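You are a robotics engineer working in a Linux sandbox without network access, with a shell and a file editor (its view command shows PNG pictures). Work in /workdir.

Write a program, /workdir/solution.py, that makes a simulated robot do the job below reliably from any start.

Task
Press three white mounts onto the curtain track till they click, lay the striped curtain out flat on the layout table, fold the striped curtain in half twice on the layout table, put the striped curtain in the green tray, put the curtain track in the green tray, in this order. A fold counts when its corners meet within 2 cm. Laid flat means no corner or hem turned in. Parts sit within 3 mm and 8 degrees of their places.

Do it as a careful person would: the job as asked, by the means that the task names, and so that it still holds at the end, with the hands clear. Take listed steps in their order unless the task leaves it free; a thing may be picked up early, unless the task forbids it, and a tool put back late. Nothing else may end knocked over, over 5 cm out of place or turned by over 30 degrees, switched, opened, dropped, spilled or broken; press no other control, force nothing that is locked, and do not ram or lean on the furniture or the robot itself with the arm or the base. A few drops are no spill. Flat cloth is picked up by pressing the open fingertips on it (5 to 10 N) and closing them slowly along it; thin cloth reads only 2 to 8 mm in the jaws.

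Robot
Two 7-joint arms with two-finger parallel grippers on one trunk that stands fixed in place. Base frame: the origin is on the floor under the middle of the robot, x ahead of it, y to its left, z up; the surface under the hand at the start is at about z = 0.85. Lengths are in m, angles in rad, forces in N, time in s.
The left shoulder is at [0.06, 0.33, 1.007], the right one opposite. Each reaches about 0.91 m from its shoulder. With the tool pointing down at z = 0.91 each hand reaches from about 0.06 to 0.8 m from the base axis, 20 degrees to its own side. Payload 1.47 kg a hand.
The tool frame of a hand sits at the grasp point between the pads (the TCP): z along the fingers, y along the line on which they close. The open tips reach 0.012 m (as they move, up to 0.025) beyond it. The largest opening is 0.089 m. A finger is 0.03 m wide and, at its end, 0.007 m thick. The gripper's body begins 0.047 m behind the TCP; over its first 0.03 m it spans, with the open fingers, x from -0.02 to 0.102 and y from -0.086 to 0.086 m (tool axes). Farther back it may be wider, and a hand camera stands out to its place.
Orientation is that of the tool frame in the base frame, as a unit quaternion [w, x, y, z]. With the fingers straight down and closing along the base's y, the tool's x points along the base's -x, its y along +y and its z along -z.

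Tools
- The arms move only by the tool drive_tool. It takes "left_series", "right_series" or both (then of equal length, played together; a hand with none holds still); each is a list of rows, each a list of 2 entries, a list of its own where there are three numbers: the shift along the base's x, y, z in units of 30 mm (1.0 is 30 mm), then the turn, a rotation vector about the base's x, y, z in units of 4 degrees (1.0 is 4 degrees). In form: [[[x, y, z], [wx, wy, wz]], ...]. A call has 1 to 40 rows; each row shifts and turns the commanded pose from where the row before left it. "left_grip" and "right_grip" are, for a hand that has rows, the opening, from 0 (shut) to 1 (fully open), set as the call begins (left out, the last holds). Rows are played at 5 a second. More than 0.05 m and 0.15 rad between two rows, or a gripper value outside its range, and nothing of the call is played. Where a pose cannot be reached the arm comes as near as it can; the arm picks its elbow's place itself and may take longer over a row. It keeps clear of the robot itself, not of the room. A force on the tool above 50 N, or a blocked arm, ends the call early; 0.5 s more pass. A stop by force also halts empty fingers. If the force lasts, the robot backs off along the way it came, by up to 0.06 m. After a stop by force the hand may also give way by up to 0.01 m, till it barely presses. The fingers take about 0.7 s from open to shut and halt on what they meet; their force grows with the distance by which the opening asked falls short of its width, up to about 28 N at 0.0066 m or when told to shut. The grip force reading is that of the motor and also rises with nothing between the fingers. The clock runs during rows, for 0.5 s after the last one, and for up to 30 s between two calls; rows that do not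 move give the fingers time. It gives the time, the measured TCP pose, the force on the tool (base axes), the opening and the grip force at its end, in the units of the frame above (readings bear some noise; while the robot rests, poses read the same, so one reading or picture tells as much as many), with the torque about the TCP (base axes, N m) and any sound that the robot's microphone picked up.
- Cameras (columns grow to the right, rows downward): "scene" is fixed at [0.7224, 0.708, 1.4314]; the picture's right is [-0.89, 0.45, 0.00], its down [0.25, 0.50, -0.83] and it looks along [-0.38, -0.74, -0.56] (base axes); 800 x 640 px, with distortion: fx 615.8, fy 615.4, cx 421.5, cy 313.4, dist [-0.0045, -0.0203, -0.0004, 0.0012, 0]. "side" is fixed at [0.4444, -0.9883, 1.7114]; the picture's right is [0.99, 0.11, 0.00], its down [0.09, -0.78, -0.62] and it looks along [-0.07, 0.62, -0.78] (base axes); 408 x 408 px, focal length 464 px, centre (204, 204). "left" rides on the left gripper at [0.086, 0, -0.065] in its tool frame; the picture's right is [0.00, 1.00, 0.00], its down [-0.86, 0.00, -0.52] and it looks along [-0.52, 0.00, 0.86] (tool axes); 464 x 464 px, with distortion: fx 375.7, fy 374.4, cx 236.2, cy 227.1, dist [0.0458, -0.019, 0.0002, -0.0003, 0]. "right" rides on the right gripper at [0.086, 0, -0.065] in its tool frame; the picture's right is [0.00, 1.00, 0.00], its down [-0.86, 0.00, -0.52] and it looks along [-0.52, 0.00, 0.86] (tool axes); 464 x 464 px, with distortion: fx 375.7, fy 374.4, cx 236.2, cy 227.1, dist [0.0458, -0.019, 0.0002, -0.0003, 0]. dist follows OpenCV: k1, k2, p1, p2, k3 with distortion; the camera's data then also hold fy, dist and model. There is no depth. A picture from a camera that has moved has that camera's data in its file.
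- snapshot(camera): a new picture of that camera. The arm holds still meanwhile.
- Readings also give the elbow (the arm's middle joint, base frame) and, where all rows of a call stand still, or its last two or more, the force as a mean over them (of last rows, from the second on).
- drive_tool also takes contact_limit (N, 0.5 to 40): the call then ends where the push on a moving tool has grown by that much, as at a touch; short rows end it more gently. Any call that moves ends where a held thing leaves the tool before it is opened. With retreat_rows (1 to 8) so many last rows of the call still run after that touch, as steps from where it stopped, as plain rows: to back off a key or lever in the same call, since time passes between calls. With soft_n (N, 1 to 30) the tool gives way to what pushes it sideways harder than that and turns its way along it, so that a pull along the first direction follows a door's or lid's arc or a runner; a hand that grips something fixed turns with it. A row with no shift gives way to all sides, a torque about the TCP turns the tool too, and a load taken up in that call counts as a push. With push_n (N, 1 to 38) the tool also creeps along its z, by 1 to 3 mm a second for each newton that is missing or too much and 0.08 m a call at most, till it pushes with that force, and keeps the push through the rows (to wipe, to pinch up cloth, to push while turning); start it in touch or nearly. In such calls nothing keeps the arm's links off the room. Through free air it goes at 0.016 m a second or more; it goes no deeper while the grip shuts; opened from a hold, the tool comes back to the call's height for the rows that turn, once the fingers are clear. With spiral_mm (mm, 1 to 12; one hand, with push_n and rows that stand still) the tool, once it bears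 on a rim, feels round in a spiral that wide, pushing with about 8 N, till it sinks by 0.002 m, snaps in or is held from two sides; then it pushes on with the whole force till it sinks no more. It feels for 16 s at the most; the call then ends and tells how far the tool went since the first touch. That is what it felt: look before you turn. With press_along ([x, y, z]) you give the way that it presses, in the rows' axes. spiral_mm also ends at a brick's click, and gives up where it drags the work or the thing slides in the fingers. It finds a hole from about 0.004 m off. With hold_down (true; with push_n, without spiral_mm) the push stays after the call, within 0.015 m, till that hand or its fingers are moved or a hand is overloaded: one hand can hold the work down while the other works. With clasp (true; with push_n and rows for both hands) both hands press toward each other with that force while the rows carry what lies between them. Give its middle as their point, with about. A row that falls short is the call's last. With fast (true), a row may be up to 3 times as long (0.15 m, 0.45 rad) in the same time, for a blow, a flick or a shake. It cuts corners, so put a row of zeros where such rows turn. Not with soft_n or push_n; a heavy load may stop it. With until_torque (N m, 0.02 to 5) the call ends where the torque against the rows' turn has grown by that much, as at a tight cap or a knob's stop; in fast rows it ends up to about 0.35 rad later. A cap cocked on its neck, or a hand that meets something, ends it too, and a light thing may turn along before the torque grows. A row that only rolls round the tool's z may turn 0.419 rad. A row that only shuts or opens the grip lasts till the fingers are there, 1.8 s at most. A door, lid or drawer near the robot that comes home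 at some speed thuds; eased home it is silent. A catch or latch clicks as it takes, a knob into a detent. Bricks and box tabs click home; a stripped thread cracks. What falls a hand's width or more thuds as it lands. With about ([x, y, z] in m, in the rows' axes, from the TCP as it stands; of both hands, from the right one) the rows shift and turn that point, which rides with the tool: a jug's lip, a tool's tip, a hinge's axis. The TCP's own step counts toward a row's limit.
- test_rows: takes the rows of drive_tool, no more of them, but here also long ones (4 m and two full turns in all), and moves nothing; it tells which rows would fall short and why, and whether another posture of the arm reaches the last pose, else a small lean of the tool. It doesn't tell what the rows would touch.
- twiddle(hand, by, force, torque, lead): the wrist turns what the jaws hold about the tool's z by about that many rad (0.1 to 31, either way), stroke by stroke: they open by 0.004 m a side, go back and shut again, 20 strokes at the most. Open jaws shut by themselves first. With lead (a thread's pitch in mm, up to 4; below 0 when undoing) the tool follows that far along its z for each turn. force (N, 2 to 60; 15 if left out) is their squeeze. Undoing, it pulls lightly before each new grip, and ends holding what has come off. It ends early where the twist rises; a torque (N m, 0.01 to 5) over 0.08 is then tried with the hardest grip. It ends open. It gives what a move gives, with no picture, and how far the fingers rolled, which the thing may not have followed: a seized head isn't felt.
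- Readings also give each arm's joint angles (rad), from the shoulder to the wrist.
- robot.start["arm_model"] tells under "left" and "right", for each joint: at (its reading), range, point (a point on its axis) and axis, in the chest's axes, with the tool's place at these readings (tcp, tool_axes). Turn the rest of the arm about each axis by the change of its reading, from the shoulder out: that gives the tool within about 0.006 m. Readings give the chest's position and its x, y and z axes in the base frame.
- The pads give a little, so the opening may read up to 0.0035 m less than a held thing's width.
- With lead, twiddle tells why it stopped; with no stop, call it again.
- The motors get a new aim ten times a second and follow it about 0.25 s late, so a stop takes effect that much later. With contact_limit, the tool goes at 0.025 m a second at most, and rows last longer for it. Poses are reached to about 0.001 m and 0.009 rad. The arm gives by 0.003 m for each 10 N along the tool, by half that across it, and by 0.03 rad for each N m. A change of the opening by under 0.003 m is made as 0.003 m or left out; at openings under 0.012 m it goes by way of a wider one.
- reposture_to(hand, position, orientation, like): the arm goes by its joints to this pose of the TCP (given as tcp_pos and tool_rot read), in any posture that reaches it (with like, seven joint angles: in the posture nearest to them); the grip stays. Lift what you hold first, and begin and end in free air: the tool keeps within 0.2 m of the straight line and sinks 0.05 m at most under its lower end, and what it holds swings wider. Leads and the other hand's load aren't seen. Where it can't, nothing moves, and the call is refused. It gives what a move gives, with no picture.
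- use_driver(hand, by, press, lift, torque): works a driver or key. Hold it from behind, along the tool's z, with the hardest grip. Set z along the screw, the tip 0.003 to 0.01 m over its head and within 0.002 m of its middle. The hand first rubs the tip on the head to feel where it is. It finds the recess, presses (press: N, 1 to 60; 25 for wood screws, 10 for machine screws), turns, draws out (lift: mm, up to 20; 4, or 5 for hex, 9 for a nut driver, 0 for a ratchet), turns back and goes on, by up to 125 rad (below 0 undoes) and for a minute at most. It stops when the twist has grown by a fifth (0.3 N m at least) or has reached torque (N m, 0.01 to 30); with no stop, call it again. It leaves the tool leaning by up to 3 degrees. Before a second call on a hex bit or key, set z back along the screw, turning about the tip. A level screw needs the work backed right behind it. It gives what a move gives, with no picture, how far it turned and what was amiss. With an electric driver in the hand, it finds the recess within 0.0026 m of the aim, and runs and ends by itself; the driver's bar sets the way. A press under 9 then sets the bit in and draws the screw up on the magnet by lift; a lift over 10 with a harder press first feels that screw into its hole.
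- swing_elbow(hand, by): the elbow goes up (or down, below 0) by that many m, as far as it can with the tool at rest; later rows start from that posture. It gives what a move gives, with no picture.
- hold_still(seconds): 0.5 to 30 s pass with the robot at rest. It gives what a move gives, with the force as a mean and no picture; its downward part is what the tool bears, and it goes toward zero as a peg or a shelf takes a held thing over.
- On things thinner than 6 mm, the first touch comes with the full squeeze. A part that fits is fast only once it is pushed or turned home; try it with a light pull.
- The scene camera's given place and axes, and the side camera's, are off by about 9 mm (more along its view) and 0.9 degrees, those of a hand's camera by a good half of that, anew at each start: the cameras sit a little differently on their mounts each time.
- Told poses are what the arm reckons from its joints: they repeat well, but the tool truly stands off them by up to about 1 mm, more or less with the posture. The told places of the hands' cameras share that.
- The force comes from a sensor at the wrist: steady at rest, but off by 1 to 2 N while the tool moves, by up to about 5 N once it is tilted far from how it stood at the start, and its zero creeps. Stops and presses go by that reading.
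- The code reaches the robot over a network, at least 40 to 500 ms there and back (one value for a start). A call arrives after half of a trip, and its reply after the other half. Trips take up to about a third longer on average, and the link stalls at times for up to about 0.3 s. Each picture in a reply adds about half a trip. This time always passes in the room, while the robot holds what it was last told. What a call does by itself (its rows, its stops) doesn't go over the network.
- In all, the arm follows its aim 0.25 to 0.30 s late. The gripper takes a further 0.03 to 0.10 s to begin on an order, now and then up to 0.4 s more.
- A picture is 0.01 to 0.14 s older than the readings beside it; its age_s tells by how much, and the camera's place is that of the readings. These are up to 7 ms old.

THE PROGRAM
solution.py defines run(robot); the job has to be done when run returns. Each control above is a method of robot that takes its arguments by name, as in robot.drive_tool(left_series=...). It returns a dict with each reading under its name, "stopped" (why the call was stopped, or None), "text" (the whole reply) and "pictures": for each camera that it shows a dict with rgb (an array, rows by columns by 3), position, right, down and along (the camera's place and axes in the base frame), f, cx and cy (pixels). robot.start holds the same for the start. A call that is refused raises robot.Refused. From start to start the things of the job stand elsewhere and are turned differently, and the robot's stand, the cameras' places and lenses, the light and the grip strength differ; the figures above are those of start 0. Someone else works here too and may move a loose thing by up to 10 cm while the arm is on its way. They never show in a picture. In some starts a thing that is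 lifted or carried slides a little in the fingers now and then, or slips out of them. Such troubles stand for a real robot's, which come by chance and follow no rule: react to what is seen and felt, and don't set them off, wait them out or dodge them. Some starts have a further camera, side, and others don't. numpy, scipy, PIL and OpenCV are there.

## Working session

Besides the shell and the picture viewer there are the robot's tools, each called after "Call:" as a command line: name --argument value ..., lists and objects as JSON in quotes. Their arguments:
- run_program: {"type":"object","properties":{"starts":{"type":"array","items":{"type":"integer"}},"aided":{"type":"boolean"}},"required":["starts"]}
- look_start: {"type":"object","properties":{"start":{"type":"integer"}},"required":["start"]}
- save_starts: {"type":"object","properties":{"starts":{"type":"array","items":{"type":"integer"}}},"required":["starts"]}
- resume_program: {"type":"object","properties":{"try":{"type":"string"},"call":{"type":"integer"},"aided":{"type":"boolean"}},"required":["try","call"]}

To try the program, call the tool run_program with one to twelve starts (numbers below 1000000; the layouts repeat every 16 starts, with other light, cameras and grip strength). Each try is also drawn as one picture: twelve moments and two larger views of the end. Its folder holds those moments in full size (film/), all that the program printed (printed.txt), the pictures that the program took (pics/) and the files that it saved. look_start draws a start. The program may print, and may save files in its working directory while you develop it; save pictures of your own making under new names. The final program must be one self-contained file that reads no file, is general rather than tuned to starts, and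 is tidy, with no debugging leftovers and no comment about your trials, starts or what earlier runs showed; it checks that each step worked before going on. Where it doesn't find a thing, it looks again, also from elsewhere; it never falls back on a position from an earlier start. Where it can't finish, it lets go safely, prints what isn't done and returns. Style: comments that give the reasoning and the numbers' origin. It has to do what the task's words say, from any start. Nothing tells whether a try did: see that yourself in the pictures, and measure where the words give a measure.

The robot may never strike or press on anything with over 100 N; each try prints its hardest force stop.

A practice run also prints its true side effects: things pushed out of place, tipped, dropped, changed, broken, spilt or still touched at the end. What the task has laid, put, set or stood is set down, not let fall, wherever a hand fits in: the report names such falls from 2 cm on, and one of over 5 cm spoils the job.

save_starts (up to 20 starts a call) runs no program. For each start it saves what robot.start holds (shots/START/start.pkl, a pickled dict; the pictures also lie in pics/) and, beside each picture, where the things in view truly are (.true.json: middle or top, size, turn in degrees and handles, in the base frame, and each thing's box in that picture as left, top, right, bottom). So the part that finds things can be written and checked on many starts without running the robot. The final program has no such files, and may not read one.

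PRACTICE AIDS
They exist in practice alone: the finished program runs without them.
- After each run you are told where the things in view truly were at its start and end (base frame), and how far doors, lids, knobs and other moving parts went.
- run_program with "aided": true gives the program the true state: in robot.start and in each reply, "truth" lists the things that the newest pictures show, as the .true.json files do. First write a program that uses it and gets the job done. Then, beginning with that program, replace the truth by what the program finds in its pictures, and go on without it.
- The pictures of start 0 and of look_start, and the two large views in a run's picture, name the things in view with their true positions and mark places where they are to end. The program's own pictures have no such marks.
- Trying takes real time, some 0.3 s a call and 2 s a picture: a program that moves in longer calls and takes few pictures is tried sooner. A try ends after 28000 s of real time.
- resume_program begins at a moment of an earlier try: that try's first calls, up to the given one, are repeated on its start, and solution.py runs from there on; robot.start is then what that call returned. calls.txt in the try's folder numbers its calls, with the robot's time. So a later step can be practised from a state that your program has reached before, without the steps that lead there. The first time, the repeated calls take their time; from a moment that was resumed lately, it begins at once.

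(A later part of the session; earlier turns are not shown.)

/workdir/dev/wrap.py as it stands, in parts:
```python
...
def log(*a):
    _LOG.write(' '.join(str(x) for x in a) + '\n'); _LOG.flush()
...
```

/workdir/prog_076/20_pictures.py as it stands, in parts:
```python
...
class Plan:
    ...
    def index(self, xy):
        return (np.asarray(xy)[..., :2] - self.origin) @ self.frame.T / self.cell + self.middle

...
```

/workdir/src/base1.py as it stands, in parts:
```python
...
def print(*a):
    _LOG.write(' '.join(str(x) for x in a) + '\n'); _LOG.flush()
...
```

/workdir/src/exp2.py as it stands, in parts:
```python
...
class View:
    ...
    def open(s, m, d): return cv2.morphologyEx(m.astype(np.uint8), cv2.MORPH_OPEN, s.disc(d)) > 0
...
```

Call:
run_program --starts '[56,58,61,62,63,65,66,36,40,45,46,49]' --aided true

```text
start 56: the program ran to its end; ended at 262 s after 149 calls; force stops 0; side effects: kit mount1 is still touched; kit mount2 is still touched; picture: runs/080_start56/film.png
truly, at the start (base frame, m): curtain track middle [0.549, 0.208, 0.86], turned -5.0 degrees; track mount middle [0.752, 0.315, 0.861], turned 127.0 degrees; track mount middle [0.633, 0.29, 0.861], turned -108.0 degrees; track mount middle [0.592, 0.111, 0.861], turned -16.0 degrees; striped curtain middle [0.42, 0.405, 0.865], its own corners [[0.398, 0.516, 0.851], [0.312, 0.409, 0.858], [0.529, 0.345, 0.851], [0.506, 0.499, 0.851]], 29% lying open; layout table top [0.49, 0.0, 0.85], turned -90.0 degrees; green tray top [0.435, -0.38, 0.854], turned -90.0 degrees
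truly, at the end (base frame, m): curtain track middle [0.701, -0.409, 0.86], turned -90.0 degrees; track mount middle [0.752, 0.315, 0.861], turned 127.0 degrees; track mount middle [0.13, 0.164, 0.751], turned -128.0 degrees; track mount middle [0.131, 0.057, 0.751], turned -18.0 degrees; striped curtain middle [0.435, -0.416, 0.857], its own corners [[0.342, -0.332, 0.857], [0.337, -0.339, 0.86], [0.334, -0.341, 0.855], [0.341, -0.329, 0.855]], 26% lying open; layout table top [0.49, 0.0, 0.85], turned -90.0 degrees; green tray top [0.435, -0.38, 0.854], turned -90.0 degrees; kit tray middle [0.435, -0.38, 0.867], turned -90.0 degrees; lining carpet piece middle [0.502, -0.682, 0.851], its own corners [[0.38, -0.557, 0.854], [0.375, -0.795, 0.851], [0.616, -0.802, 0.852], [0.621, -0.563, 0.851]], 100% lying open; van curtain middle [0.43, 0.749, 0.851], its own corners [[0.267, 0.959, 0.851], [0.267, 0.555, 0.851], [0.585, 0.547, 0.851], [0.584, 0.949, 0.851]], 100% lying open
t76; 0.137 0.025 0.01 0 dluF1 [3, 4] ; F2 15 [[-9,-11],[-11,-11],[-3,1]]; t236; tray 13 [[-5,-7],[-8,-9],[-1,3]]; t262

start 58: the program ran to its end; ended at 250 s after 153 calls; force stops 0; side effects: none; picture: runs/080_start58/film.png
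truly, at the start (base frame, m): curtain track middle [0.658, -0.145, 0.86], turned -166.0 degrees; track mount middle [0.698, 0.057, 0.861], turned -150.0 degrees; track mount middle [0.616, 0.248, 0.861], turned 143.0 degrees; track mount middle [0.574, -0.012, 0.861], turned -86.0 degrees; striped curtain middle [0.457, 0.256, 0.868], its own corners [[0.441, 0.374, 0.851], [0.349, 0.249, 0.851], [0.572, 0.192, 0.851], [0.522, 0.348, 0.851]], 26% lying open; layout table top [0.54, -0.1, 0.85], turned -90.0 degrees; green tray top [0.485, -0.48, 0.854], turned -90.0 degrees
truly, at the end (base frame, m): curtain track middle [0.74, -0.408, 0.86], turned -90.0 degrees; track mount middle [0.192, 0.098, 0.057], turned 167.0 degrees; track mount middle [0.19, 0.1, 0.079], turned 146.0 degrees; track mount middle [0.191, -0.099, 0.057], turned -101.0 degrees; striped curtain middle [0.484, -0.519, 0.857], its own corners [[0.385, -0.437, 0.857], [0.382, -0.451, 0.858], [0.38, -0.445, 0.855], [0.386, -0.433, 0.855]], 26% lying open; layout table top [0.54, -0.1, 0.85], turned -90.0 degrees; green tray top [0.485, -0.48, 0.854], turned -90.0 degrees; kit tray middle [0.485, -0.48, 0.867], turned -90.0 degrees; lining carpet piece middle [0.552, -0.782, 0.851], its own corners [[0.43, -0.657, 0.854], [0.425, -0.895, 0.851], [0.666, -0.902, 0.852], [0.671, -0.663, 0.851]], 100% lying open; van curtain middle [0.48, 0.649, 0.851], its own corners [[0.317, 0.859, 0.851], [0.317, 0.455, 0.851], [0.635, 0.447, 0.851], [0.634, 0.849, 0.851]], 100% lying open
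t81; 0.133 0.027 0.014 -0.2 dluF1 [4, 5] ; F2 21 [[-11,-14],[-9,-11],[0,4]]; t224; tray 18 [[-3,-14],[-5,-8],[1,4]]; t249

start 61: the program ran to its end; ended at 240 s after 145 calls; force stops 0; side effects: kit mount1 is still touched; picture: runs/080_start61/film.png
truly, at the start (base frame, m): curtain track middle [0.63, -0.111, 0.86], turned 27.0 degrees; track mount middle [0.654, 0.393, 0.861], turned -122.0 degrees; track mount middle [0.686, 0.185, 0.861], turned 41.0 degrees; track mount middle [0.76, 0.304, 0.861], turned -19.0 degrees; striped curtain middle [0.378, 0.294, 0.868], its own corners [[0.379, 0.395, 0.851], [0.265, 0.29, 0.851], [0.478, 0.177, 0.851], [0.447, 0.368, 0.851]], 25% lying open; layout table top [0.49, -0.1, 0.85], turned -90.0 degrees; green tray top [0.435, -0.48, 0.854], turned -90.0 degrees
truly, at the end (base frame, m): curtain track middle [0.699, -0.411, 0.86], turned 90.0 degrees; track mount middle [0.654, 0.393, 0.861], turned -122.0 degrees; track mount middle [0.142, 0.1, 0.751], turned 41.0 degrees; track mount middle [0.76, 0.304, 0.861], turned -19.0 degrees; striped curtain middle [0.436, -0.51, 0.857], its own corners [[0.345, -0.424, 0.856], [0.337, -0.438, 0.858], [0.333, -0.435, 0.855], [0.348, -0.419, 0.856]], 26% lying open; layout table top [0.49, -0.1, 0.85], turned -90.0 degrees; green tray top [0.435, -0.48, 0.854], turned -90.0 degrees; kit tray middle [0.435, -0.48, 0.867], turned -90.0 degrees; lining carpet piece middle [0.502, -0.782, 0.851], its own corners [[0.38, -0.657, 0.854], [0.375, -0.895, 0.851], [0.616, -0.902, 0.852], [0.621, -0.663, 0.851]], 100% lying open; van curtain middle [0.43, 0.649, 0.851], its own corners [[0.267, 0.859, 0.851], [0.267, 0.455, 0.851], [0.585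, 0.447, 0.851], [0.584, 0.849, 0.851]], 100% lying open
t60; 0.1405 0.02 0.01 0 dluF1 [3, 4] ; F2 21 [[-8,-11],[-10,-14],[2,4]]; t213; tray 22 [[-8,-14],[-12,-11],[3,5]]; t240

start 62: the program ran to its end; ended at 269 s after 147 calls; force stops 0; side effects: none; picture: runs/080_start62/film.png
truly, at the start (base frame, m): curtain track middle [0.514, 0.087, 0.86], turned 142.0 degrees; track mount middle [0.774, 0.117, 0.861], turned -28.0 degrees; track mount middle [0.689, 0.384, 0.861], turned 57.0 degrees; track mount middle [0.637, -0.196, 0.861], turned -41.0 degrees; striped curtain middle [0.47, 0.355, 0.865], its own corners [[0.448, 0.466, 0.851], [0.362, 0.359, 0.858], [0.579, 0.295, 0.851], [0.556, 0.449, 0.851]], 29% lying open; layout table top [0.54, -0.05, 0.85], turned -90.0 degrees; green tray top [0.485, -0.43, 0.854], turned -90.0 degrees
truly, at the end (base frame, m): curtain track middle [0.739, -0.41, 0.86], turned 90.0 degrees; track mount middle [0.191, 0.1, 0.057], turned -4.0 degrees; track mount middle [0.689, 0.384, 0.861], turned 57.0 degrees; track mount middle [0.191, -0.099, 0.057], turned -41.0 degrees; striped curtain middle [0.486, -0.471, 0.857], its own corners [[0.388, -0.391, 0.855], [0.386, -0.4, 0.862], [0.384, -0.399, 0.855], [0.392, -0.388, 0.855]], 25% lying open; layout table top [0.54, -0.05, 0.85], turned -90.0 degrees; green tray top [0.485, -0.43, 0.854], turned -90.0 degrees; kit tray middle [0.485, -0.43, 0.867], turned -90.0 degrees; lining carpet piece middle [0.552, -0.732, 0.851], its own corners [[0.43, -0.607, 0.854], [0.425, -0.845, 0.851], [0.666, -0.852, 0.852], [0.671, -0.613, 0.851]], 100% lying open; van curtain middle [0.48, 0.699, 0.851], its own corners [[0.317, 0.909, 0.851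], [0.317, 0.505, 0.851], [0.635, 0.497, 0.851], [0.634, 0.899, 0.851]], 100% lying open
t75; 0.137 0.025 0.01 -0.2 dluF1 [7, 6] ; F2 20 [[-8,-13],[-9,-12],[2,4]]; t240; tray 15 [[-2,-9],[-4,-8],[4,3]]; t269

start 63: the program ran to its end; ended at 302 s after 176 calls; force stops 0; side effects: kit mount1 on the floor; kit mount0 is still touched; kit mount2 is still touched; picture: runs/080_start63/film.png
truly, at the start (base frame, m): curtain track middle [0.63, 0.068, 0.86], turned -92.0 degrees; track mount middle [0.695, 0.218, 0.861], turned -51.0 degrees; track mount middle [0.566, 0.225, 0.861], turned 143.0 degrees; track mount middle [0.678, -0.032, 0.861], turned 105.0 degrees; striped curtain middle [0.42, 0.405, 0.865], its own corners [[0.398, 0.516, 0.851], [0.312, 0.409, 0.858], [0.529, 0.345, 0.851], [0.506, 0.499, 0.851]], 29% lying open; layout table top [0.49, 0.0, 0.85], turned -90.0 degrees; green tray top [0.435, -0.38, 0.854], turned -90.0 degrees; kit tray middle [0.435, -0.38, 0.867], turned -90.0 degrees; lining carpet piece middle [0.502, -0.682, 0.851], its own corners [[0.38, -0.557, 0.854], [0.375, -0.795, 0.851], [0.616, -0.802, 0.852], [0.621, -0.563, 0.851]], 100% lying open
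truly, at the end (base frame, m): curtain track middle [0.7, -0.413, 0.86], turned -90.0 degrees; track mount middle [0.146, 0.116, 0.751], turned -29.0 degrees; track mount middle [0.324, 0.136, 0.011], turned 143.0 degrees; track mount middle [0.141, -0.1, 0.751], turned 121.0 degrees; striped curtain middle [0.329, -0.11, 0.855], its own corners [[0.208, -0.219, 0.851], [0.213, -0.216, 0.855], [0.517, -0.124, 0.871], [0.516, -0.107, 0.854]], 29% lying open; layout table top [0.49, 0.0, 0.85], turned -90.0 degrees; green tray top [0.435, -0.38, 0.854], turned -90.0 degrees; kit tray middle [0.435, -0.38, 0.867], turned -90.0 degrees; van curtain middle [0.43, 0.749, 0.851], its own corners [[0.267, 0.959, 0.851], [0.267, 0.555, 0.851], [0.585, 0.547, 0.851], [0.584, 0.949, 0.851]], 100% lying open
t83; 0.133 0.027 0.014 0 dluF1 [7, 5] ; uuF2 [7, 5] ; lslate

start 65: the program ran to its end; ended at 301 s after 186 calls; force stops 0; side effects: kit mount0 is still touched; picture: runs/080_start65/film.png
truly, at the start (base frame, m): curtain track middle [0.598, 0.0, 0.86], turned -118.0 degrees; track mount middle [0.696, 0.197, 0.861], turned -83.0 degrees; track mount middle [0.638, 0.317, 0.861], turned 95.0 degrees; track mount middle [0.628, 0.263, 0.861], turned -121.0 degrees; striped curtain middle [0.42, 0.329, 0.865], its own corners [[0.405, 0.436, 0.851], [0.309, 0.327, 0.851], [0.538, 0.25, 0.851], [0.475, 0.412, 0.854]], 27% lying open; layout table top [0.49, -0.05, 0.85], turned -90.0 degrees; green tray top [0.435, -0.43, 0.854], turned -90.0 degrees
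truly, at the end (base frame, m): curtain track middle [0.701, -0.411, 0.86], turned -90.0 degrees; track mount middle [0.142, 0.097, 0.751], turned -84.0 degrees; track mount middle [0.634, 0.303, 0.861], turned 131.0 degrees; track mount middle [0.356, 0.951, 0.171], turned -103.0 degrees; striped curtain middle [0.374, -0.001, 0.853], its own corners [[0.291, 0.159, 0.855], [0.289, 0.157, 0.855], [0.27, -0.147, 0.854], [0.273, -0.155, 0.851]], 46% lying open; layout table top [0.49, -0.05, 0.85], turned -90.0 degrees; green tray top [0.435, -0.43, 0.854], turned -90.0 degrees; kit tray middle [0.435, -0.43, 0.867], turned -90.0 degrees
t75; 0.1405 0.02 0.01 -0.2 dluF1 [2, 4] ; uuuulate

start 66: the program ran to its end; ended at 255 s after 155 calls; force stops 0; side effects: kit mount0 is still touched; kit mount1 is still touched; kit mount2 is still touched; picture: runs/080_start66/film.png
truly, at the start (base frame, m): curtain track middle [0.623, -0.159, 0.86], turned 87.0 degrees; track mount middle [0.613, 0.039, 0.861], turned 8.0 degrees; track mount middle [0.697, -0.12, 0.861], turned -12.0 degrees; track mount middle [0.51, 0.138, 0.861], turned -68.0 degrees; striped curtain middle [0.315, 0.329, 0.869], its own corners [[0.294, 0.44, 0.851], [0.204, 0.316, 0.852], [0.415, 0.228, 0.851], [0.408, 0.413, 0.851]], 24% lying open; layout table top [0.44, -0.05, 0.85], turned -90.0 degrees; green tray top [0.385, -0.43, 0.854], turned -90.0 degrees; kit tray middle [0.385, -0.43, 0.867], turned -90.0 degrees
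truly, at the end (base frame, m): curtain track middle [0.641, -0.408, 0.86], turned 90.0 degrees; track mount middle [0.119, 0.177, 0.751], turned 9.0 degrees; track mount middle [0.12, -0.1, 0.751], turned -21.0 degrees; track mount middle [0.121, 0.1, 0.751], turned -48.0 degrees; striped curtain middle [0.38, -0.454, 0.858], its own corners [[0.32, -0.339, 0.855], [0.291, -0.368, 0.856], [0.285, -0.375, 0.855], [0.291, -0.362, 0.855]], 27% lying open; layout table top [0.44, -0.05, 0.85], turned -90.0 degrees; green tray top [0.385, -0.43, 0.854], turned -90.0 degrees; kit tray middle [0.385, -0.43, 0.867], turned -90.0 degrees; lining carpet piece middle [0.452, -0.732, 0.851], its own corners [[0.33, -0.607, 0.854], [0.325, -0.845, 0.851], [0.566, -0.852, 0.852], [0.571, -0.613, 0.851]], 100% lying open; van curtain middle [0.38, 0.699, 0.851], its own corners [[0.217, 0.909, 0.851], [0.217, 0.505, 0.851], [0.535, 0.497, 0.851], [0.534, 0.899, 0.851]], 100% lying open
t82; 0.137 0.025 0.01 0 dluF1 [4, 3] ; F2 39 [[-23,-27],[-25,-31],[-25,-26]]; t230; tray 50 [[-29,-29],[-35,-36],[-29,-23]]; t255

start 36: the program ran to its end; ended at 278 s after 147 calls; force stops 0; side effects: kit mount1 is still touched; picture: runs/080_start36/film.png
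truly, at the start (base frame, m): curtain track middle [0.606, -0.048, 0.86], turned 77.0 degrees; track mount middle [0.706, 0.279, 0.861], turned 180.0 degrees; track mount middle [0.688, 0.232, 0.861], turned -23.0 degrees; track mount middle [0.594, 0.386, 0.861], turned -6.0 degrees; striped curtain middle [0.42, 0.305, 0.865], its own corners [[0.398, 0.416, 0.851], [0.312, 0.309, 0.858], [0.529, 0.245, 0.851], [0.506, 0.399, 0.851]], 29% lying open; layout table top [0.49, -0.1, 0.85], turned -90.0 degrees; green tray top [0.435, -0.48, 0.854], turned -90.0 degrees
truly, at the end (base frame, m): curtain track middle [0.701, -0.411, 0.86], turned 90.0 degrees; track mount middle [0.145, 0.101, 0.773], turned 180.0 degrees; track mount middle [0.145, 0.101, 0.751], turned -43.0 degrees; track mount middle [0.594, 0.386, 0.861], turned -6.0 degrees; striped curtain middle [0.435, -0.502, 0.857], its own corners [[0.358, -0.392, 0.856], [0.34, -0.426, 0.862], [0.337, -0.426, 0.855], [0.34, -0.421, 0.855]], 27% lying open; layout table top [0.49, -0.1, 0.85], turned -90.0 degrees; green tray top [0.435, -0.48, 0.854], turned -90.0 degrees; kit tray middle [0.435, -0.48, 0.867], turned -90.0 degrees; lining carpet piece middle [0.502, -0.782, 0.851], its own corners [[0.38, -0.657, 0.854], [0.375, -0.895, 0.851], [0.616, -0.902, 0.852], [0.621, -0.663, 0.851]], 100% lying open; van curtain middle [0.43, 0.649, 0.851], its own corners [[0.267, 0.859, 0.851], [0.267, 0.455, 0.851], [0.585, 0.447, 0.851], [0.584, 0.849, 0.851]], 100% lying open
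t74; 0.133 0.027 0.014 -0.2 dluF1 [8, 5] ; F2 34 [[-16,-27],[-18,-29],[-16,-29]]; t248; tray 39 [[-18,-34],[-21,-34],[-18,-29]]; t277

start 40: the program ran to its end; ended at 246 s after 148 calls; force stops 0; side effects: kit mount2 is still touched; picture: runs/080_start40/film.png
truly, at the start (base frame, m): curtain track middle [0.549, 0.208, 0.86], turned -5.0 degrees; track mount middle [0.752, 0.315, 0.861], turned 127.0 degrees; track mount middle [0.633, 0.29, 0.861], turned -108.0 degrees; track mount middle [0.592, 0.111, 0.861], turned -16.0 degrees; striped curtain middle [0.42, 0.405, 0.865], its own corners [[0.398, 0.516, 0.851], [0.312, 0.409, 0.858], [0.529, 0.345, 0.851], [0.506, 0.499, 0.851]], 29% lying open; layout table top [0.49, 0.0, 0.85], turned -90.0 degrees; green tray top [0.435, -0.38, 0.854], turned -90.0 degrees; van curtain middle [0.43, 0.749, 0.851], its own corners [[0.267, 0.959, 0.851], [0.267, 0.555, 0.851], [0.585, 0.547, 0.851], [0.584, 0.949, 0.851]], 100% lying open; kit tray middle [0.435, -0.38, 0.867], turned -90.0 degrees
truly, at the end (base frame, m): curtain track middle [0.701, -0.41, 0.86], turned -90.0 degrees; track mount middle [0.752, 0.315, 0.861], turned 127.0 degrees; track mount middle [0.143, 0.1, 0.773], turned -100.0 degrees; track mount middle [0.141, 0.1, 0.751], turned -14.0 degrees; striped curtain middle [0.417, -0.415, 0.858], its own corners [[0.296, -0.359, 0.856], [0.296, -0.372, 0.859], [0.314, -0.354, 0.855], [0.319, -0.35, 0.855]], 27% lying open; layout table top [0.49, 0.0, 0.85], turned -90.0 degrees; green tray top [0.435, -0.38, 0.854], turned -90.0 degrees; kit tray middle [0.435, -0.38, 0.867], turned -90.0 degrees; lining carpet piece middle [0.502, -0.682, 0.851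], its own corners [[0.38, -0.557, 0.854], [0.375, -0.795, 0.851], [0.616, -0.802, 0.852], [0.621, -0.563, 0.851]], 100% lying open; van curtain middle [0.43, 0.749, 0.851], its own corners [[0.267, 0.959, 0.851], [0.267, 0.555, 0.851], [0.585, 0.547, 0.851], [0.584, 0.949, 0.851]], 100% lying open
t71; 0.1405 0.02 0.01 0 dluF1 [7, 5] ; F2 34 [[-6,-17],[7,-15],[22,2]]; t222; tray 32 [[0,-13],[18,5],[23,9]]; t245

start 45: the program ran to its end; ended at 242 s after 143 calls; force stops 0; side effects: kit mount1 is still touched; picture: runs/080_start45/film.png
truly, at the start (base frame, m): curtain track middle [0.63, -0.111, 0.86], turned 27.0 degrees; track mount middle [0.654, 0.393, 0.861], turned -122.0 degrees; track mount middle [0.686, 0.185, 0.861], turned 41.0 degrees; track mount middle [0.76, 0.304, 0.861], turned -19.0 degrees; striped curtain middle [0.378, 0.294, 0.868], its own corners [[0.379, 0.395, 0.851], [0.265, 0.29, 0.851], [0.478, 0.177, 0.851], [0.447, 0.368, 0.851]], 25% lying open; layout table top [0.49, -0.1, 0.85], turned -90.0 degrees; green tray top [0.435, -0.48, 0.854], turned -90.0 degrees
truly, at the end (base frame, m): curtain track middle [0.701, -0.41, 0.86], turned 90.0 degrees; track mount middle [0.654, 0.393, 0.861], turned -122.0 degrees; track mount middle [0.143, 0.099, 0.751], turned 42.0 degrees; track mount middle [0.76, 0.304, 0.861], turned -19.0 degrees; striped curtain middle [0.434, -0.513, 0.858], its own corners [[0.337, -0.428, 0.855], [0.363, -0.426, 0.858], [0.337, -0.432, 0.855], [0.345, -0.426, 0.856]], 25% lying open; layout table top [0.49, -0.1, 0.85], turned -90.0 degrees; green tray top [0.435, -0.48, 0.854], turned -90.0 degrees; kit tray middle [0.435, -0.48, 0.867], turned -90.0 degrees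; lining carpet piece middle [0.502, -0.782, 0.851], its own corners [[0.38, -0.657, 0.854], [0.375, -0.895, 0.851], [0.616, -0.902, 0.852], [0.621, -0.663, 0.851]], 100% lying open; van curtain middle [0.43, 0.649, 0.851], its own corners [[0.267, 0.859, 0.851], [0.267, 0.455, 0.851], [0.585, 0.447, 0.851], [0.584, 0.849, 0.851]], 100% lying open
t65; 0.137 0.025 0.01 -0.2 dluF1 [2, 5] ; F2 10 [[-3,-2],[1,-3],[7,2]]; t215; tray 26 [[26,2],[0,-4],[8,2]]; t241

start 46: the program ran to its end; ended at 246 s after 147 calls; force stops 0; side effects: kit mount0 on the floor; picture: runs/080_start46/film.png
truly, at the start (base frame, m): curtain track middle [0.514, 0.087, 0.86], turned 142.0 degrees; track mount middle [0.774, 0.117, 0.861], turned -28.0 degrees; track mount middle [0.689, 0.384, 0.861], turned 57.0 degrees; track mount middle [0.637, -0.196, 0.861], turned -41.0 degrees; striped curtain middle [0.47, 0.355, 0.865], its own corners [[0.448, 0.466, 0.851], [0.362, 0.359, 0.858], [0.579, 0.295, 0.851], [0.556, 0.449, 0.851]], 29% lying open; layout table top [0.54, -0.05, 0.85], turned -90.0 degrees; green tray top [0.485, -0.43, 0.854], turned -90.0 degrees; kit tray middle [0.485, -0.43, 0.867], turned -90.0 degrees
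truly, at the end (base frame, m): curtain track middle [0.739, -0.411, 0.86], turned 90.0 degrees; track mount middle [0.283, 0.281, 0.011], turned -9.0 degrees; track mount middle [0.689, 0.384, 0.861], turned 57.0 degrees; track mount middle [0.191, -0.099, 0.057], turned -42.0 degrees; striped curtain middle [0.482, -0.472, 0.859], its own corners [[0.39, -0.386, 0.865], [0.391, -0.401, 0.863], [0.383, -0.388, 0.855], [0.392, -0.383, 0.859]], 24% lying open; layout table top [0.54, -0.05, 0.85], turned -90.0 degrees; green tray top [0.485, -0.43, 0.854], turned -90.0 degrees; kit tray middle [0.485, -0.43, 0.867], turned -90.0 degrees; lining carpet piece middle [0.552, -0.732, 0.851], its own corners [[0.43, -0.607, 0.854], [0.425, -0.845, 0.851], [0.666, -0.852, 0.852], [0.671, -0.613, 0.851]], 100% lying open; van curtain middle [0.48, 0.699, 0.851], its own corners [[0.317, 0.909, 0.851], [0.317, 0.505, 0.851], [0.635, 0.497, 0.851], [0.634, 0.899, 0.851]], 100% lying open
t66; 0.133 0.027 0.014 0 dluF1 [8, 5] ; F2 20 [[-4,-14],[-13,-15],[0,1]]; t219; tray 18 [[1,-15],[-7,-2],[2,3]]; t245

start 49: the program ran to its end; ended at 303 s after 147 calls; force stops 0; side effects: kit mount0 is still touched; kit mount2 is still touched; picture: runs/080_start49/film.png
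truly, at the start (base frame, m): curtain track middle [0.598, 0.0, 0.86], turned -118.0 degrees; track mount middle [0.696, 0.197, 0.861], turned -83.0 degrees; track mount middle [0.638, 0.317, 0.861], turned 95.0 degrees; track mount middle [0.628, 0.263, 0.861], turned -121.0 degrees; striped curtain middle [0.42, 0.329, 0.865], its own corners [[0.405, 0.436, 0.851], [0.309, 0.327, 0.851], [0.538, 0.25, 0.851], [0.475, 0.412, 0.854]], 27% lying open; layout table top [0.49, -0.05, 0.85], turned -90.0 degrees; green tray top [0.435, -0.43, 0.854], turned -90.0 degrees
truly, at the end (base frame, m): curtain track middle [0.701, -0.411, 0.86], turned -90.0 degrees; track mount middle [0.15, 0.086, 0.751], turned -136.0 degrees; track mount middle [0.615, 0.303, 0.861], turned -164.0 degrees; track mount middle [0.152, 0.062, 0.751], turned -149.0 degrees; striped curtain middle [0.385, -0.056, 0.853], its own corners [[0.292, 0.031, 0.853], [0.289, 0.029, 0.854], [0.288, 0.024, 0.851], [0.295, 0.032, 0.852]], 26% lying open; layout table top [0.49, -0.05, 0.85], turned -90.0 degrees; green tray top [0.435, -0.43, 0.854], turned -90.0 degrees; kit tray middle [0.435, -0.43, 0.867], turned -90.0 degrees; lining carpet piece middle [0.502, -0.732, 0.851], its own corners [[0.38, -0.607, 0.854], [0.375, -0.845, 0.851], [0.616, -0.852, 0.852], [0.621, -0.613, 0.851]], 100% lying open
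t91; 0.1405 0.02 0.01 -0.2 dluF1 [2, 7] ; ulate
```

```bash
cd /workdir/dev; python3 fa.py 080; python3 f8.py 080 | head -12; for s in 56 61 66 36 40; do echo $s; python3 - <<EOF
import re,ast,numpy as np
np.set_printoptions(legacy='1.25')
on=False
for l in open('/workdir/runs/080_start$s/log.txt'):
    if l.startswith('GAPS F1'): on=True
    if l.startswith('GAPS F2'): break
    if not on: continue
    if l.startswith('['): cur=' '.join('%s%s w%.1f'%(h,[round(x*1000) for x in ast.literal_eval(p)],float(w)*1000) for h,p,F,w in re.findall(r'\| ([lr]) (\[[^\]]*\]) F(\[[^\]]*\]) w([\d.]+)',l))
    if l.startswith('   T curtain') and cur:
        c=(np.array(ast.literal_eval(l[l.index('[['):l.index(']]')+2]))*1000).round().astype(int)[[1,0,3,2]]
        print(cur,'| x',c[:,0].tolist(),'y',c[:,1].tolist(),'z',c[:,2].tolist()); cur=''
EOF
done
```

```text
080.46  n1 S 126 133 M 131 135 o 70 in 16 far 134 134 w 25.2 26.0 hang 144 160 162 148 lat   0   2   6  -7 max 20
080.63  n2 S 127 130 M 135 133 o 42 in 16 far 133 132 w 27.6 26.4
080.63  n1 S 127 132 M 133 134 o 70 in 16 far 134 132 w 27.2 26.0
080.58  n1 S 128 131 M 133 133 o 69 in 16 far 133 133 w 26.4 27.9 hang 143 159 162 148 lat  -7   4   4  -2 max 21
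080.36  n1 S 128 136 M 130 133 o 70 in 15 far 132 134 w 25.3 26.4 hang 147 176 146 148 lat  -5  13  -3  -4 max 34
080.62  n1 S 130 134 M 136 137 o 63 in 15 far 137 137 w 23.9 26.0 hang 139 156 160 144 lat  -6   3   6  -3 max 20
080.45  n1 S 132 133 M 139 138 o 62 in 15 far 137 137 w 24.8 24.8 hang 140 144 146 144 lat  -6   2   6   0 max 10
080.56  n1 S 133 134 M 136 137 o 62 in 16 far 137 137 w 23.8 25.0 hang 134 152 152 143 lat  -6   6   4  -3 max 15
080.66  n1 S 133 134 M 137 137 o 62 in 16 far 137 137 w 24.4 24.7 hang 135 166 141 138 lat  -7  17  -7  -4 max 39
080.65  n2 S 134 136 M 140 140 o 34 in 13 far 132 132 w 18.7 19.5
080.40  n1 S 135 140 M 139 139 o 57 in 16 far 142 139 w 19.5 19.2 hang 136 155 157 141 lat -12  -4  16   0 max 34
080.65  n4 S 136 137 M 142 136 o 38 in 10 far 132 132 w 18.7 19.5
080.65  n3 S 136 137 M 143 140 o 35 in 11 far 133 131 w 19.5 19.1
080.65  n1 S 136 138 M 144 141 o 54 in 16 far 140 141 w 19.5 19.5
080.61  n1 S 137 136 M 141 140 o 56 in 16 far 141 141 w 19.5 21.1 hang 140 153 157 142 lat  -5   3   6  -5 max 21
080.49  n2 S 137 139 M 142 138 o 41 in 15 far 139 140 w 20.0 18.4 hang 151 158 159 153 lat  -4   1   5  -1 max 10
080.49  n1 S 138 139 M 141 138 o 55 in 17 far 141 140 w 19.6 18.4
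080.36 near [1, 2] len [411,408] wid [330,329] gamma 0.005 crease -0.012 off -3.0 w [2,2] far-near L [0,8] R [0,3]
080.40 near [1, 2] len [408,410] wid [330,330] gamma -0.002 crease -0.004 off -2.3 w [2,2] far-near L [-1,5] R [3,0]
080.45 near [1, 2] len [410,405] wid [332,323] gamma 0.023 crease -0.017 off -0.4 w [2,2] far-near L [2,1] R [4,-1]
080.46 near [1, 2] len [408,410] wid [330,323] gamma -0.002 crease -0.003 off -0.8 w [2,2] far-near L [0,7] R [1,4]
080.49 near [1, 2] len [411,408] wid [330,326] gamma 0.013 crease -0.017 off 1.0 w [2,2] far-near L [2,1] R [1,-3]
080.56 near [1, 2] len [410,409] wid [331,322] gamma 0.015 crease -0.015 off -1.4 w [2,2] far-near L [2,1] R [1,1]
080.58 near [1, 2] len [408,411] wid [331,326] gamma 0.006 crease -0.012 off -0.2 w [2,2] far-near L [3,3] R [1,0]
080.61 near [1, 2] len [410,409] wid [333,323] gamma 0.017 crease -0.009 off 1.0 w [2,2] far-near L [3,-1] R [4,-1]
080.62 near [1, 2] len [408,407] wid [330,324] gamma 0.011 crease -0.013 off -0.7 w [2,2] far-near L [2,4] R [0,1]
080.63 near [1, 2] len [410,407] wid [331,326] gamma 0.008 crease -0.008 off -1.9 w [2,2] far-near L [0,5] R [3,1]
080.65 near [1, 2] len [409,409] wid [331,325] gamma 0.019 crease -0.009 off -0.2 w [2,2] far-near L [2,0] R [1,-3]
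080.66 near [1, 2] len [407,406] wid [334,326] gamma 0.031 crease -0.037 off -0.1 w [2,2] far-near L [4,1] R [-3,0]
56
l[461, 1, 946] w60.1 r[289, -1, 944] w62.0 | x [272, 274, 274, 273] y [162, 163, -169, -170] z [855, 852, 851, 855]
l[462, 1, 879] w60.1 r[289, -2, 879] w62.0 | x [272, 274, 274, 274] y [162, 163, -169, -170] z [855, 852, 851, 855]
l[462, 1, 873] w60.1 r[289, -2, 874] w62.0 | x [272, 274, 274, 274] y [162, 163, -169, -170] z [855, 852, 851, 855]
l[463, 0, 874] w49.1 r[290, 0, 875] w49.1 | x [274, 276, 272, 271] y [158, 159, -162, -162] z [855, 852, 851, 855]
l[463, 0, 876] w36.7 r[290, 0, 876] w35.9 | x [275, 277, 272, 271] y [152, 153, -155, -155] z [855, 852, 851, 855]
l[463, 0, 876] w25.4 r[291, 0, 877] w24.2 | x [275, 277, 272, 271] y [146, 146, -149, -149] z [855, 852, 851, 855]
l[462, 1, 882] w25.0 r[289, -2, 883] w23.8 | x [273, 275, 272, 271] y [144, 145, -149, -149] z [855, 852, 851, 856]
l[461, 1, 882] w2.7 r[290, -1, 885] w2.7 | x [274, 280, 275, 272] y [134, 143, -142, -137] z [855, 851, 851, 855]
l[462, 1, 889] w2.7 r[289, -2, 890] w2.7 | x [273, 279, 275, 272] y [132, 141, -142, -137] z [855, 851, 851, 856]
l[157, 205, 1053] w2.7 r[156, 34, 1053] w2.7 | x [144, 154, 154, 159] y [15, 27, 24, 17] z [893, 876, 876, 885]
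l[156, 206, 982] w2.7 r[157, 34, 982] w2.7 | x [143, 151, 152, 157] y [15, 27, 25, 18] z [823, 805, 805, 814]
l[474, -118, 890] w3.1 r[301, -118, 890] w2.7 | x [285, 294, 291, 283] y [9, 20, 21, 9] z [857, 853, 851, 851]
l[474, -118, 889] w25.4 r[301, -117, 889] w25.0 | x [285, 294, 291, 283] y [9, 20, 21, 9] z [857, 853, 851, 852]
61
l[463, -1, 945] w52.7 r[291, -1, 945] w55.5 | x [274, 277, 278, 274] y [163, 162, -170, -169] z [852, 851, 851, 853]
l[464, -2, 880] w52.7 r[292, -1, 880] w55.5 | x [275, 277, 278, 274] y [163, 162, -170, -169] z [852, 851, 851, 853]
l[464, -1, 876] w52.7 r[292, -1, 874] w55.5 | x [274, 277, 278, 274] y [163, 162, -170, -169] z [852, 851, 851, 853]
l[465, -2, 875] w40.3 r[292, -1, 875] w43.1 | x [272, 275, 274, 270] y [158, 157, -163, -161] z [852, 851, 851, 854]
l[465, -2, 876] w30.7 r[293, -1, 877] w29.5 | x [272, 275, 273, 269] y [151, 150, -156, -154] z [852, 851, 851, 853]
l[465, -2, 876] w18.3 r[293, 0, 877] w20.1 | x [273, 276, 272, 268] y [146, 146, -151, -148] z [852, 851, 851, 854]
l[463, -1, 881] w21.1 r[291, -2, 882] w19.5 | x [272, 275, 272, 269] y [146, 145, -151, -148] z [852, 851, 851, 854]
l[463, -1, 881] w2.5 r[291, -2, 883] w2.8 | x [266, 273, 272, 262] y [135, 142, -151, -138] z [851, 851, 851, 851]
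l[464, -1, 890] w2.5 r[291, -2, 891] w2.8 | x [262, 269, 270, 259] y [129, 137, -146, -133] z [851, 851, 851, 852]
l[155, 205, 1052] w2.5 r[155, 34, 1053] w2.8 | x [158, 163, 163, 166] y [9, 17, 20, 9] z [888, 875, 871, 886]
l[155, 206, 982] w2.5 r[155, 34, 982] w2.8 | x [156, 161, 160, 164] y [10, 18, 21, 10] z [817, 804, 800, 815]
l[472, -116, 890] w2.5 r[299, -117, 889] w2.8 | x [273, 281, 283, 271] y [13, 24, 28, 10] z [853, 852, 852, 851]
l[471, -117, 890] w24.5 r[299, -117, 889] w24.8 | x [273, 281, 283, 271] y [13, 24, 28, 10] z [853, 852, 852, 851]
66
l[416, 2, 945] w60.8 r[245, 1, 945] w61.9 | x [227, 231, 227, 230] y [166, 167, -166, -166] z [851, 851, 851, 852]
l[417, 2, 879] w60.8 r[245, 1, 879] w61.9 | x [227, 231, 227, 230] y [166, 167, -166, -166] z [851, 851, 851, 852]
l[417, 2, 873] w60.8 r[245, 2, 874] w61.9 | x [227, 231, 227, 230] y [166, 167, -166, -166] z [851, 851, 851, 852]
l[417, 1, 874] w49.1 r[246, 2, 874] w50.4 | x [227, 231, 225, 228] y [162, 163, -161, -161] z [851, 851, 851, 852]
l[418, 1, 875] w37.2 r[246, 3, 876] w34.3 | x [227, 232, 224, 227] y [155, 156, -153, -152] z [851, 851, 851, 852]
l[418, 1, 876] w25.2 r[246, 2, 877] w24.7 | x [227, 232, 224, 227] y [149, 150, -147, -147] z [851, 851, 851, 852]
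l[416, 2, 882] w24.7 r[244, 2, 883] w24.4 | x [227, 232, 224, 227] y [149, 150, -148, -147] z [851, 851, 851, 852]
l[416, 2, 882] w2.9 r[244, 1, 883] w2.9 | x [221, 232, 220, 222] y [137, 150, -138, -137] z [851, 851, 851, 852]
l[416, 2, 890] w2.9 r[244, 1, 891] w2.9 | x [221, 232, 220, 223] y [136, 150, -136, -134] z [851, 851, 851, 852]
l[110, 206, 1052] w2.9 r[110, 34, 1053] w2.9 | x [109, 118, 113, 116] y [10, 34, 9, 12] z [893, 862, 887, 890]
l[109, 206, 983] w2.9 r[108, 34, 983] w2.9 | x [102, 112, 108, 112] y [10, 34, 10, 13] z [823, 792, 817, 820]
l[425, -118, 889] w2.9 r[254, -117, 889] w2.9 | x [227, 250, 225, 225] y [9, 36, 10, 5] z [853, 851, 851, 851]
l[425, -117, 889] w24.7 r[254, -117, 889] w24.7 | x [227, 250, 225, 225] y [9, 36, 10, 5] z [852, 851, 851, 851]
36
l[460, 0, 946] w65.9 r[289, 0, 946] w69.9 | x [274, 274, 272, 272] y [164, 172, -164, -167] z [857, 854, 851, 855]
l[460, -1, 879] w65.9 r[288, 1, 879] w69.9 | x [274, 274, 272, 272] y [164, 172, -164, -167] z [857, 854, 851, 855]
l[460, 0, 872] w65.9 r[288, 1, 873] w69.9 | x [274, 274, 272, 272] y [164, 172, -164, -167] z [857, 854, 851, 855]
l[461, -2, 874] w52.4 r[289, 2, 873] w56.0 | x [276, 277, 271, 271] y [161, 169, -159, -161] z [858, 854, 851, 855]
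l[462, -2, 875] w38.8 r[290, 3, 876] w40.1 | x [278, 279, 272, 272] y [156, 165, -153, -155] z [857, 854, 851, 855]
l[461, -2, 876] w26.8 r[290, 2, 876] w25.6 | x [276, 277, 272, 272] y [149, 158, -146, -149] z [857, 854, 851, 855]
l[460, -1, 884] w26.4 r[288, 0, 887] w25.3 | x [276, 277, 272, 273] y [149, 158, -146, -149] z [857, 854, 851, 855]
l[460, -1, 886] w2.9 r[288, 1, 887] w2.5 | x [277, 280, 275, 276] y [141, 156, -138, -143] z [857, 854, 851, 855]
l[460, -1, 894] w2.9 r[288, 1, 895] w2.5 | x [279, 282, 274, 275] y [139, 155, -137, -141] z [857, 854, 851, 854]
l[156, 206, 1052] w2.9 r[157, 34, 1052] w2.5 | x [151, 164, 162, 168] y [21, 38, 22, 22] z [880, 852, 881, 879]
l[158, 206, 982] w2.9 r[157, 34, 982] w2.5 | x [148, 159, 158, 165] y [21, 39, 23, 22] z [810, 781, 811, 809]
l[473, -118, 890] w2.9 r[301, -117, 890] w2.5 | x [289, 305, 289, 286] y [23, 50, 21, 21] z [858, 853, 852, 851]
l[473, -117, 889] w24.9 r[301, -117, 890] w24.3 | x [289, 305, 289, 286] y [24, 50, 21, 21] z [858, 853, 852, 851]
40
l[458, 1, 945] w52.7 r[287, -1, 945] w56.8 | x [272, 271, 273, 270] y [163, 168, -168, -168] z [856, 851, 851, 855]
l[460, -1, 880] w52.7 r[288, -1, 880] w56.8 | x [272, 271, 273, 270] y [163, 168, -168, -168] z [856, 851, 851, 855]
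l[460, -1, 874] w53.2 r[288, -1, 874] w56.8 | x [272, 271, 273, 270] y [163, 168, -168, -168] z [856, 851, 851, 855]
l[460, -2, 875] w41.3 r[288, 0, 876] w44.7 | x [274, 273, 272, 269] y [158, 163, -162, -161] z [856, 851, 851, 855]
l[461, -2, 876] w29.3 r[289, 0, 877] w32.5 | x [273, 273, 272, 269] y [152, 157, -155, -154] z [856, 851, 851, 855]
l[461, -2, 877] w19.5 r[289, 1, 877] w20.8 | x [273, 272, 271, 268] y [146, 151, -148, -147] z [856, 851, 851, 855]
l[460, -1, 882] w19.2 r[287, -1, 883] w19.5 | x [269, 270, 271, 268] y [143, 149, -148, -146] z [856, 851, 851, 855]
l[459, -1, 882] w3.2 r[287, -1, 883] w2.7 | x [267, 270, 280, 273] y [134, 146, -148, -140] z [856, 851, 851, 855]
l[459, -1, 891] w2.7 r[287, -1, 891] w2.7 | x [267, 270, 279, 273] y [134, 146, -147, -139] z [856, 851, 851, 854]
l[155, 208, 1052] w2.7 r[155, 35, 1053] w2.7 | x [151, 161, 156, 165] y [7, 15, 35, 20] z [892, 873, 871, 887]
l[156, 206, 982] w2.7 r[155, 34, 983] w2.7 | x [139, 152, 150, 157] y [6, 14, 35, 19] z [822, 803, 801, 817]
l[471, -118, 890] w2.7 r[299, -117, 889] w2.7 | x [272, 278, 300, 285] y [11, 28, 30, 13] z [856, 851, 851, 851]
l[471, -117, 890] w24.8 r[299, -117, 889] w24.8 | x [272, 278, 300, 285] y [11, 28, 30, 13] z [856, 851, 851, 851]
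```

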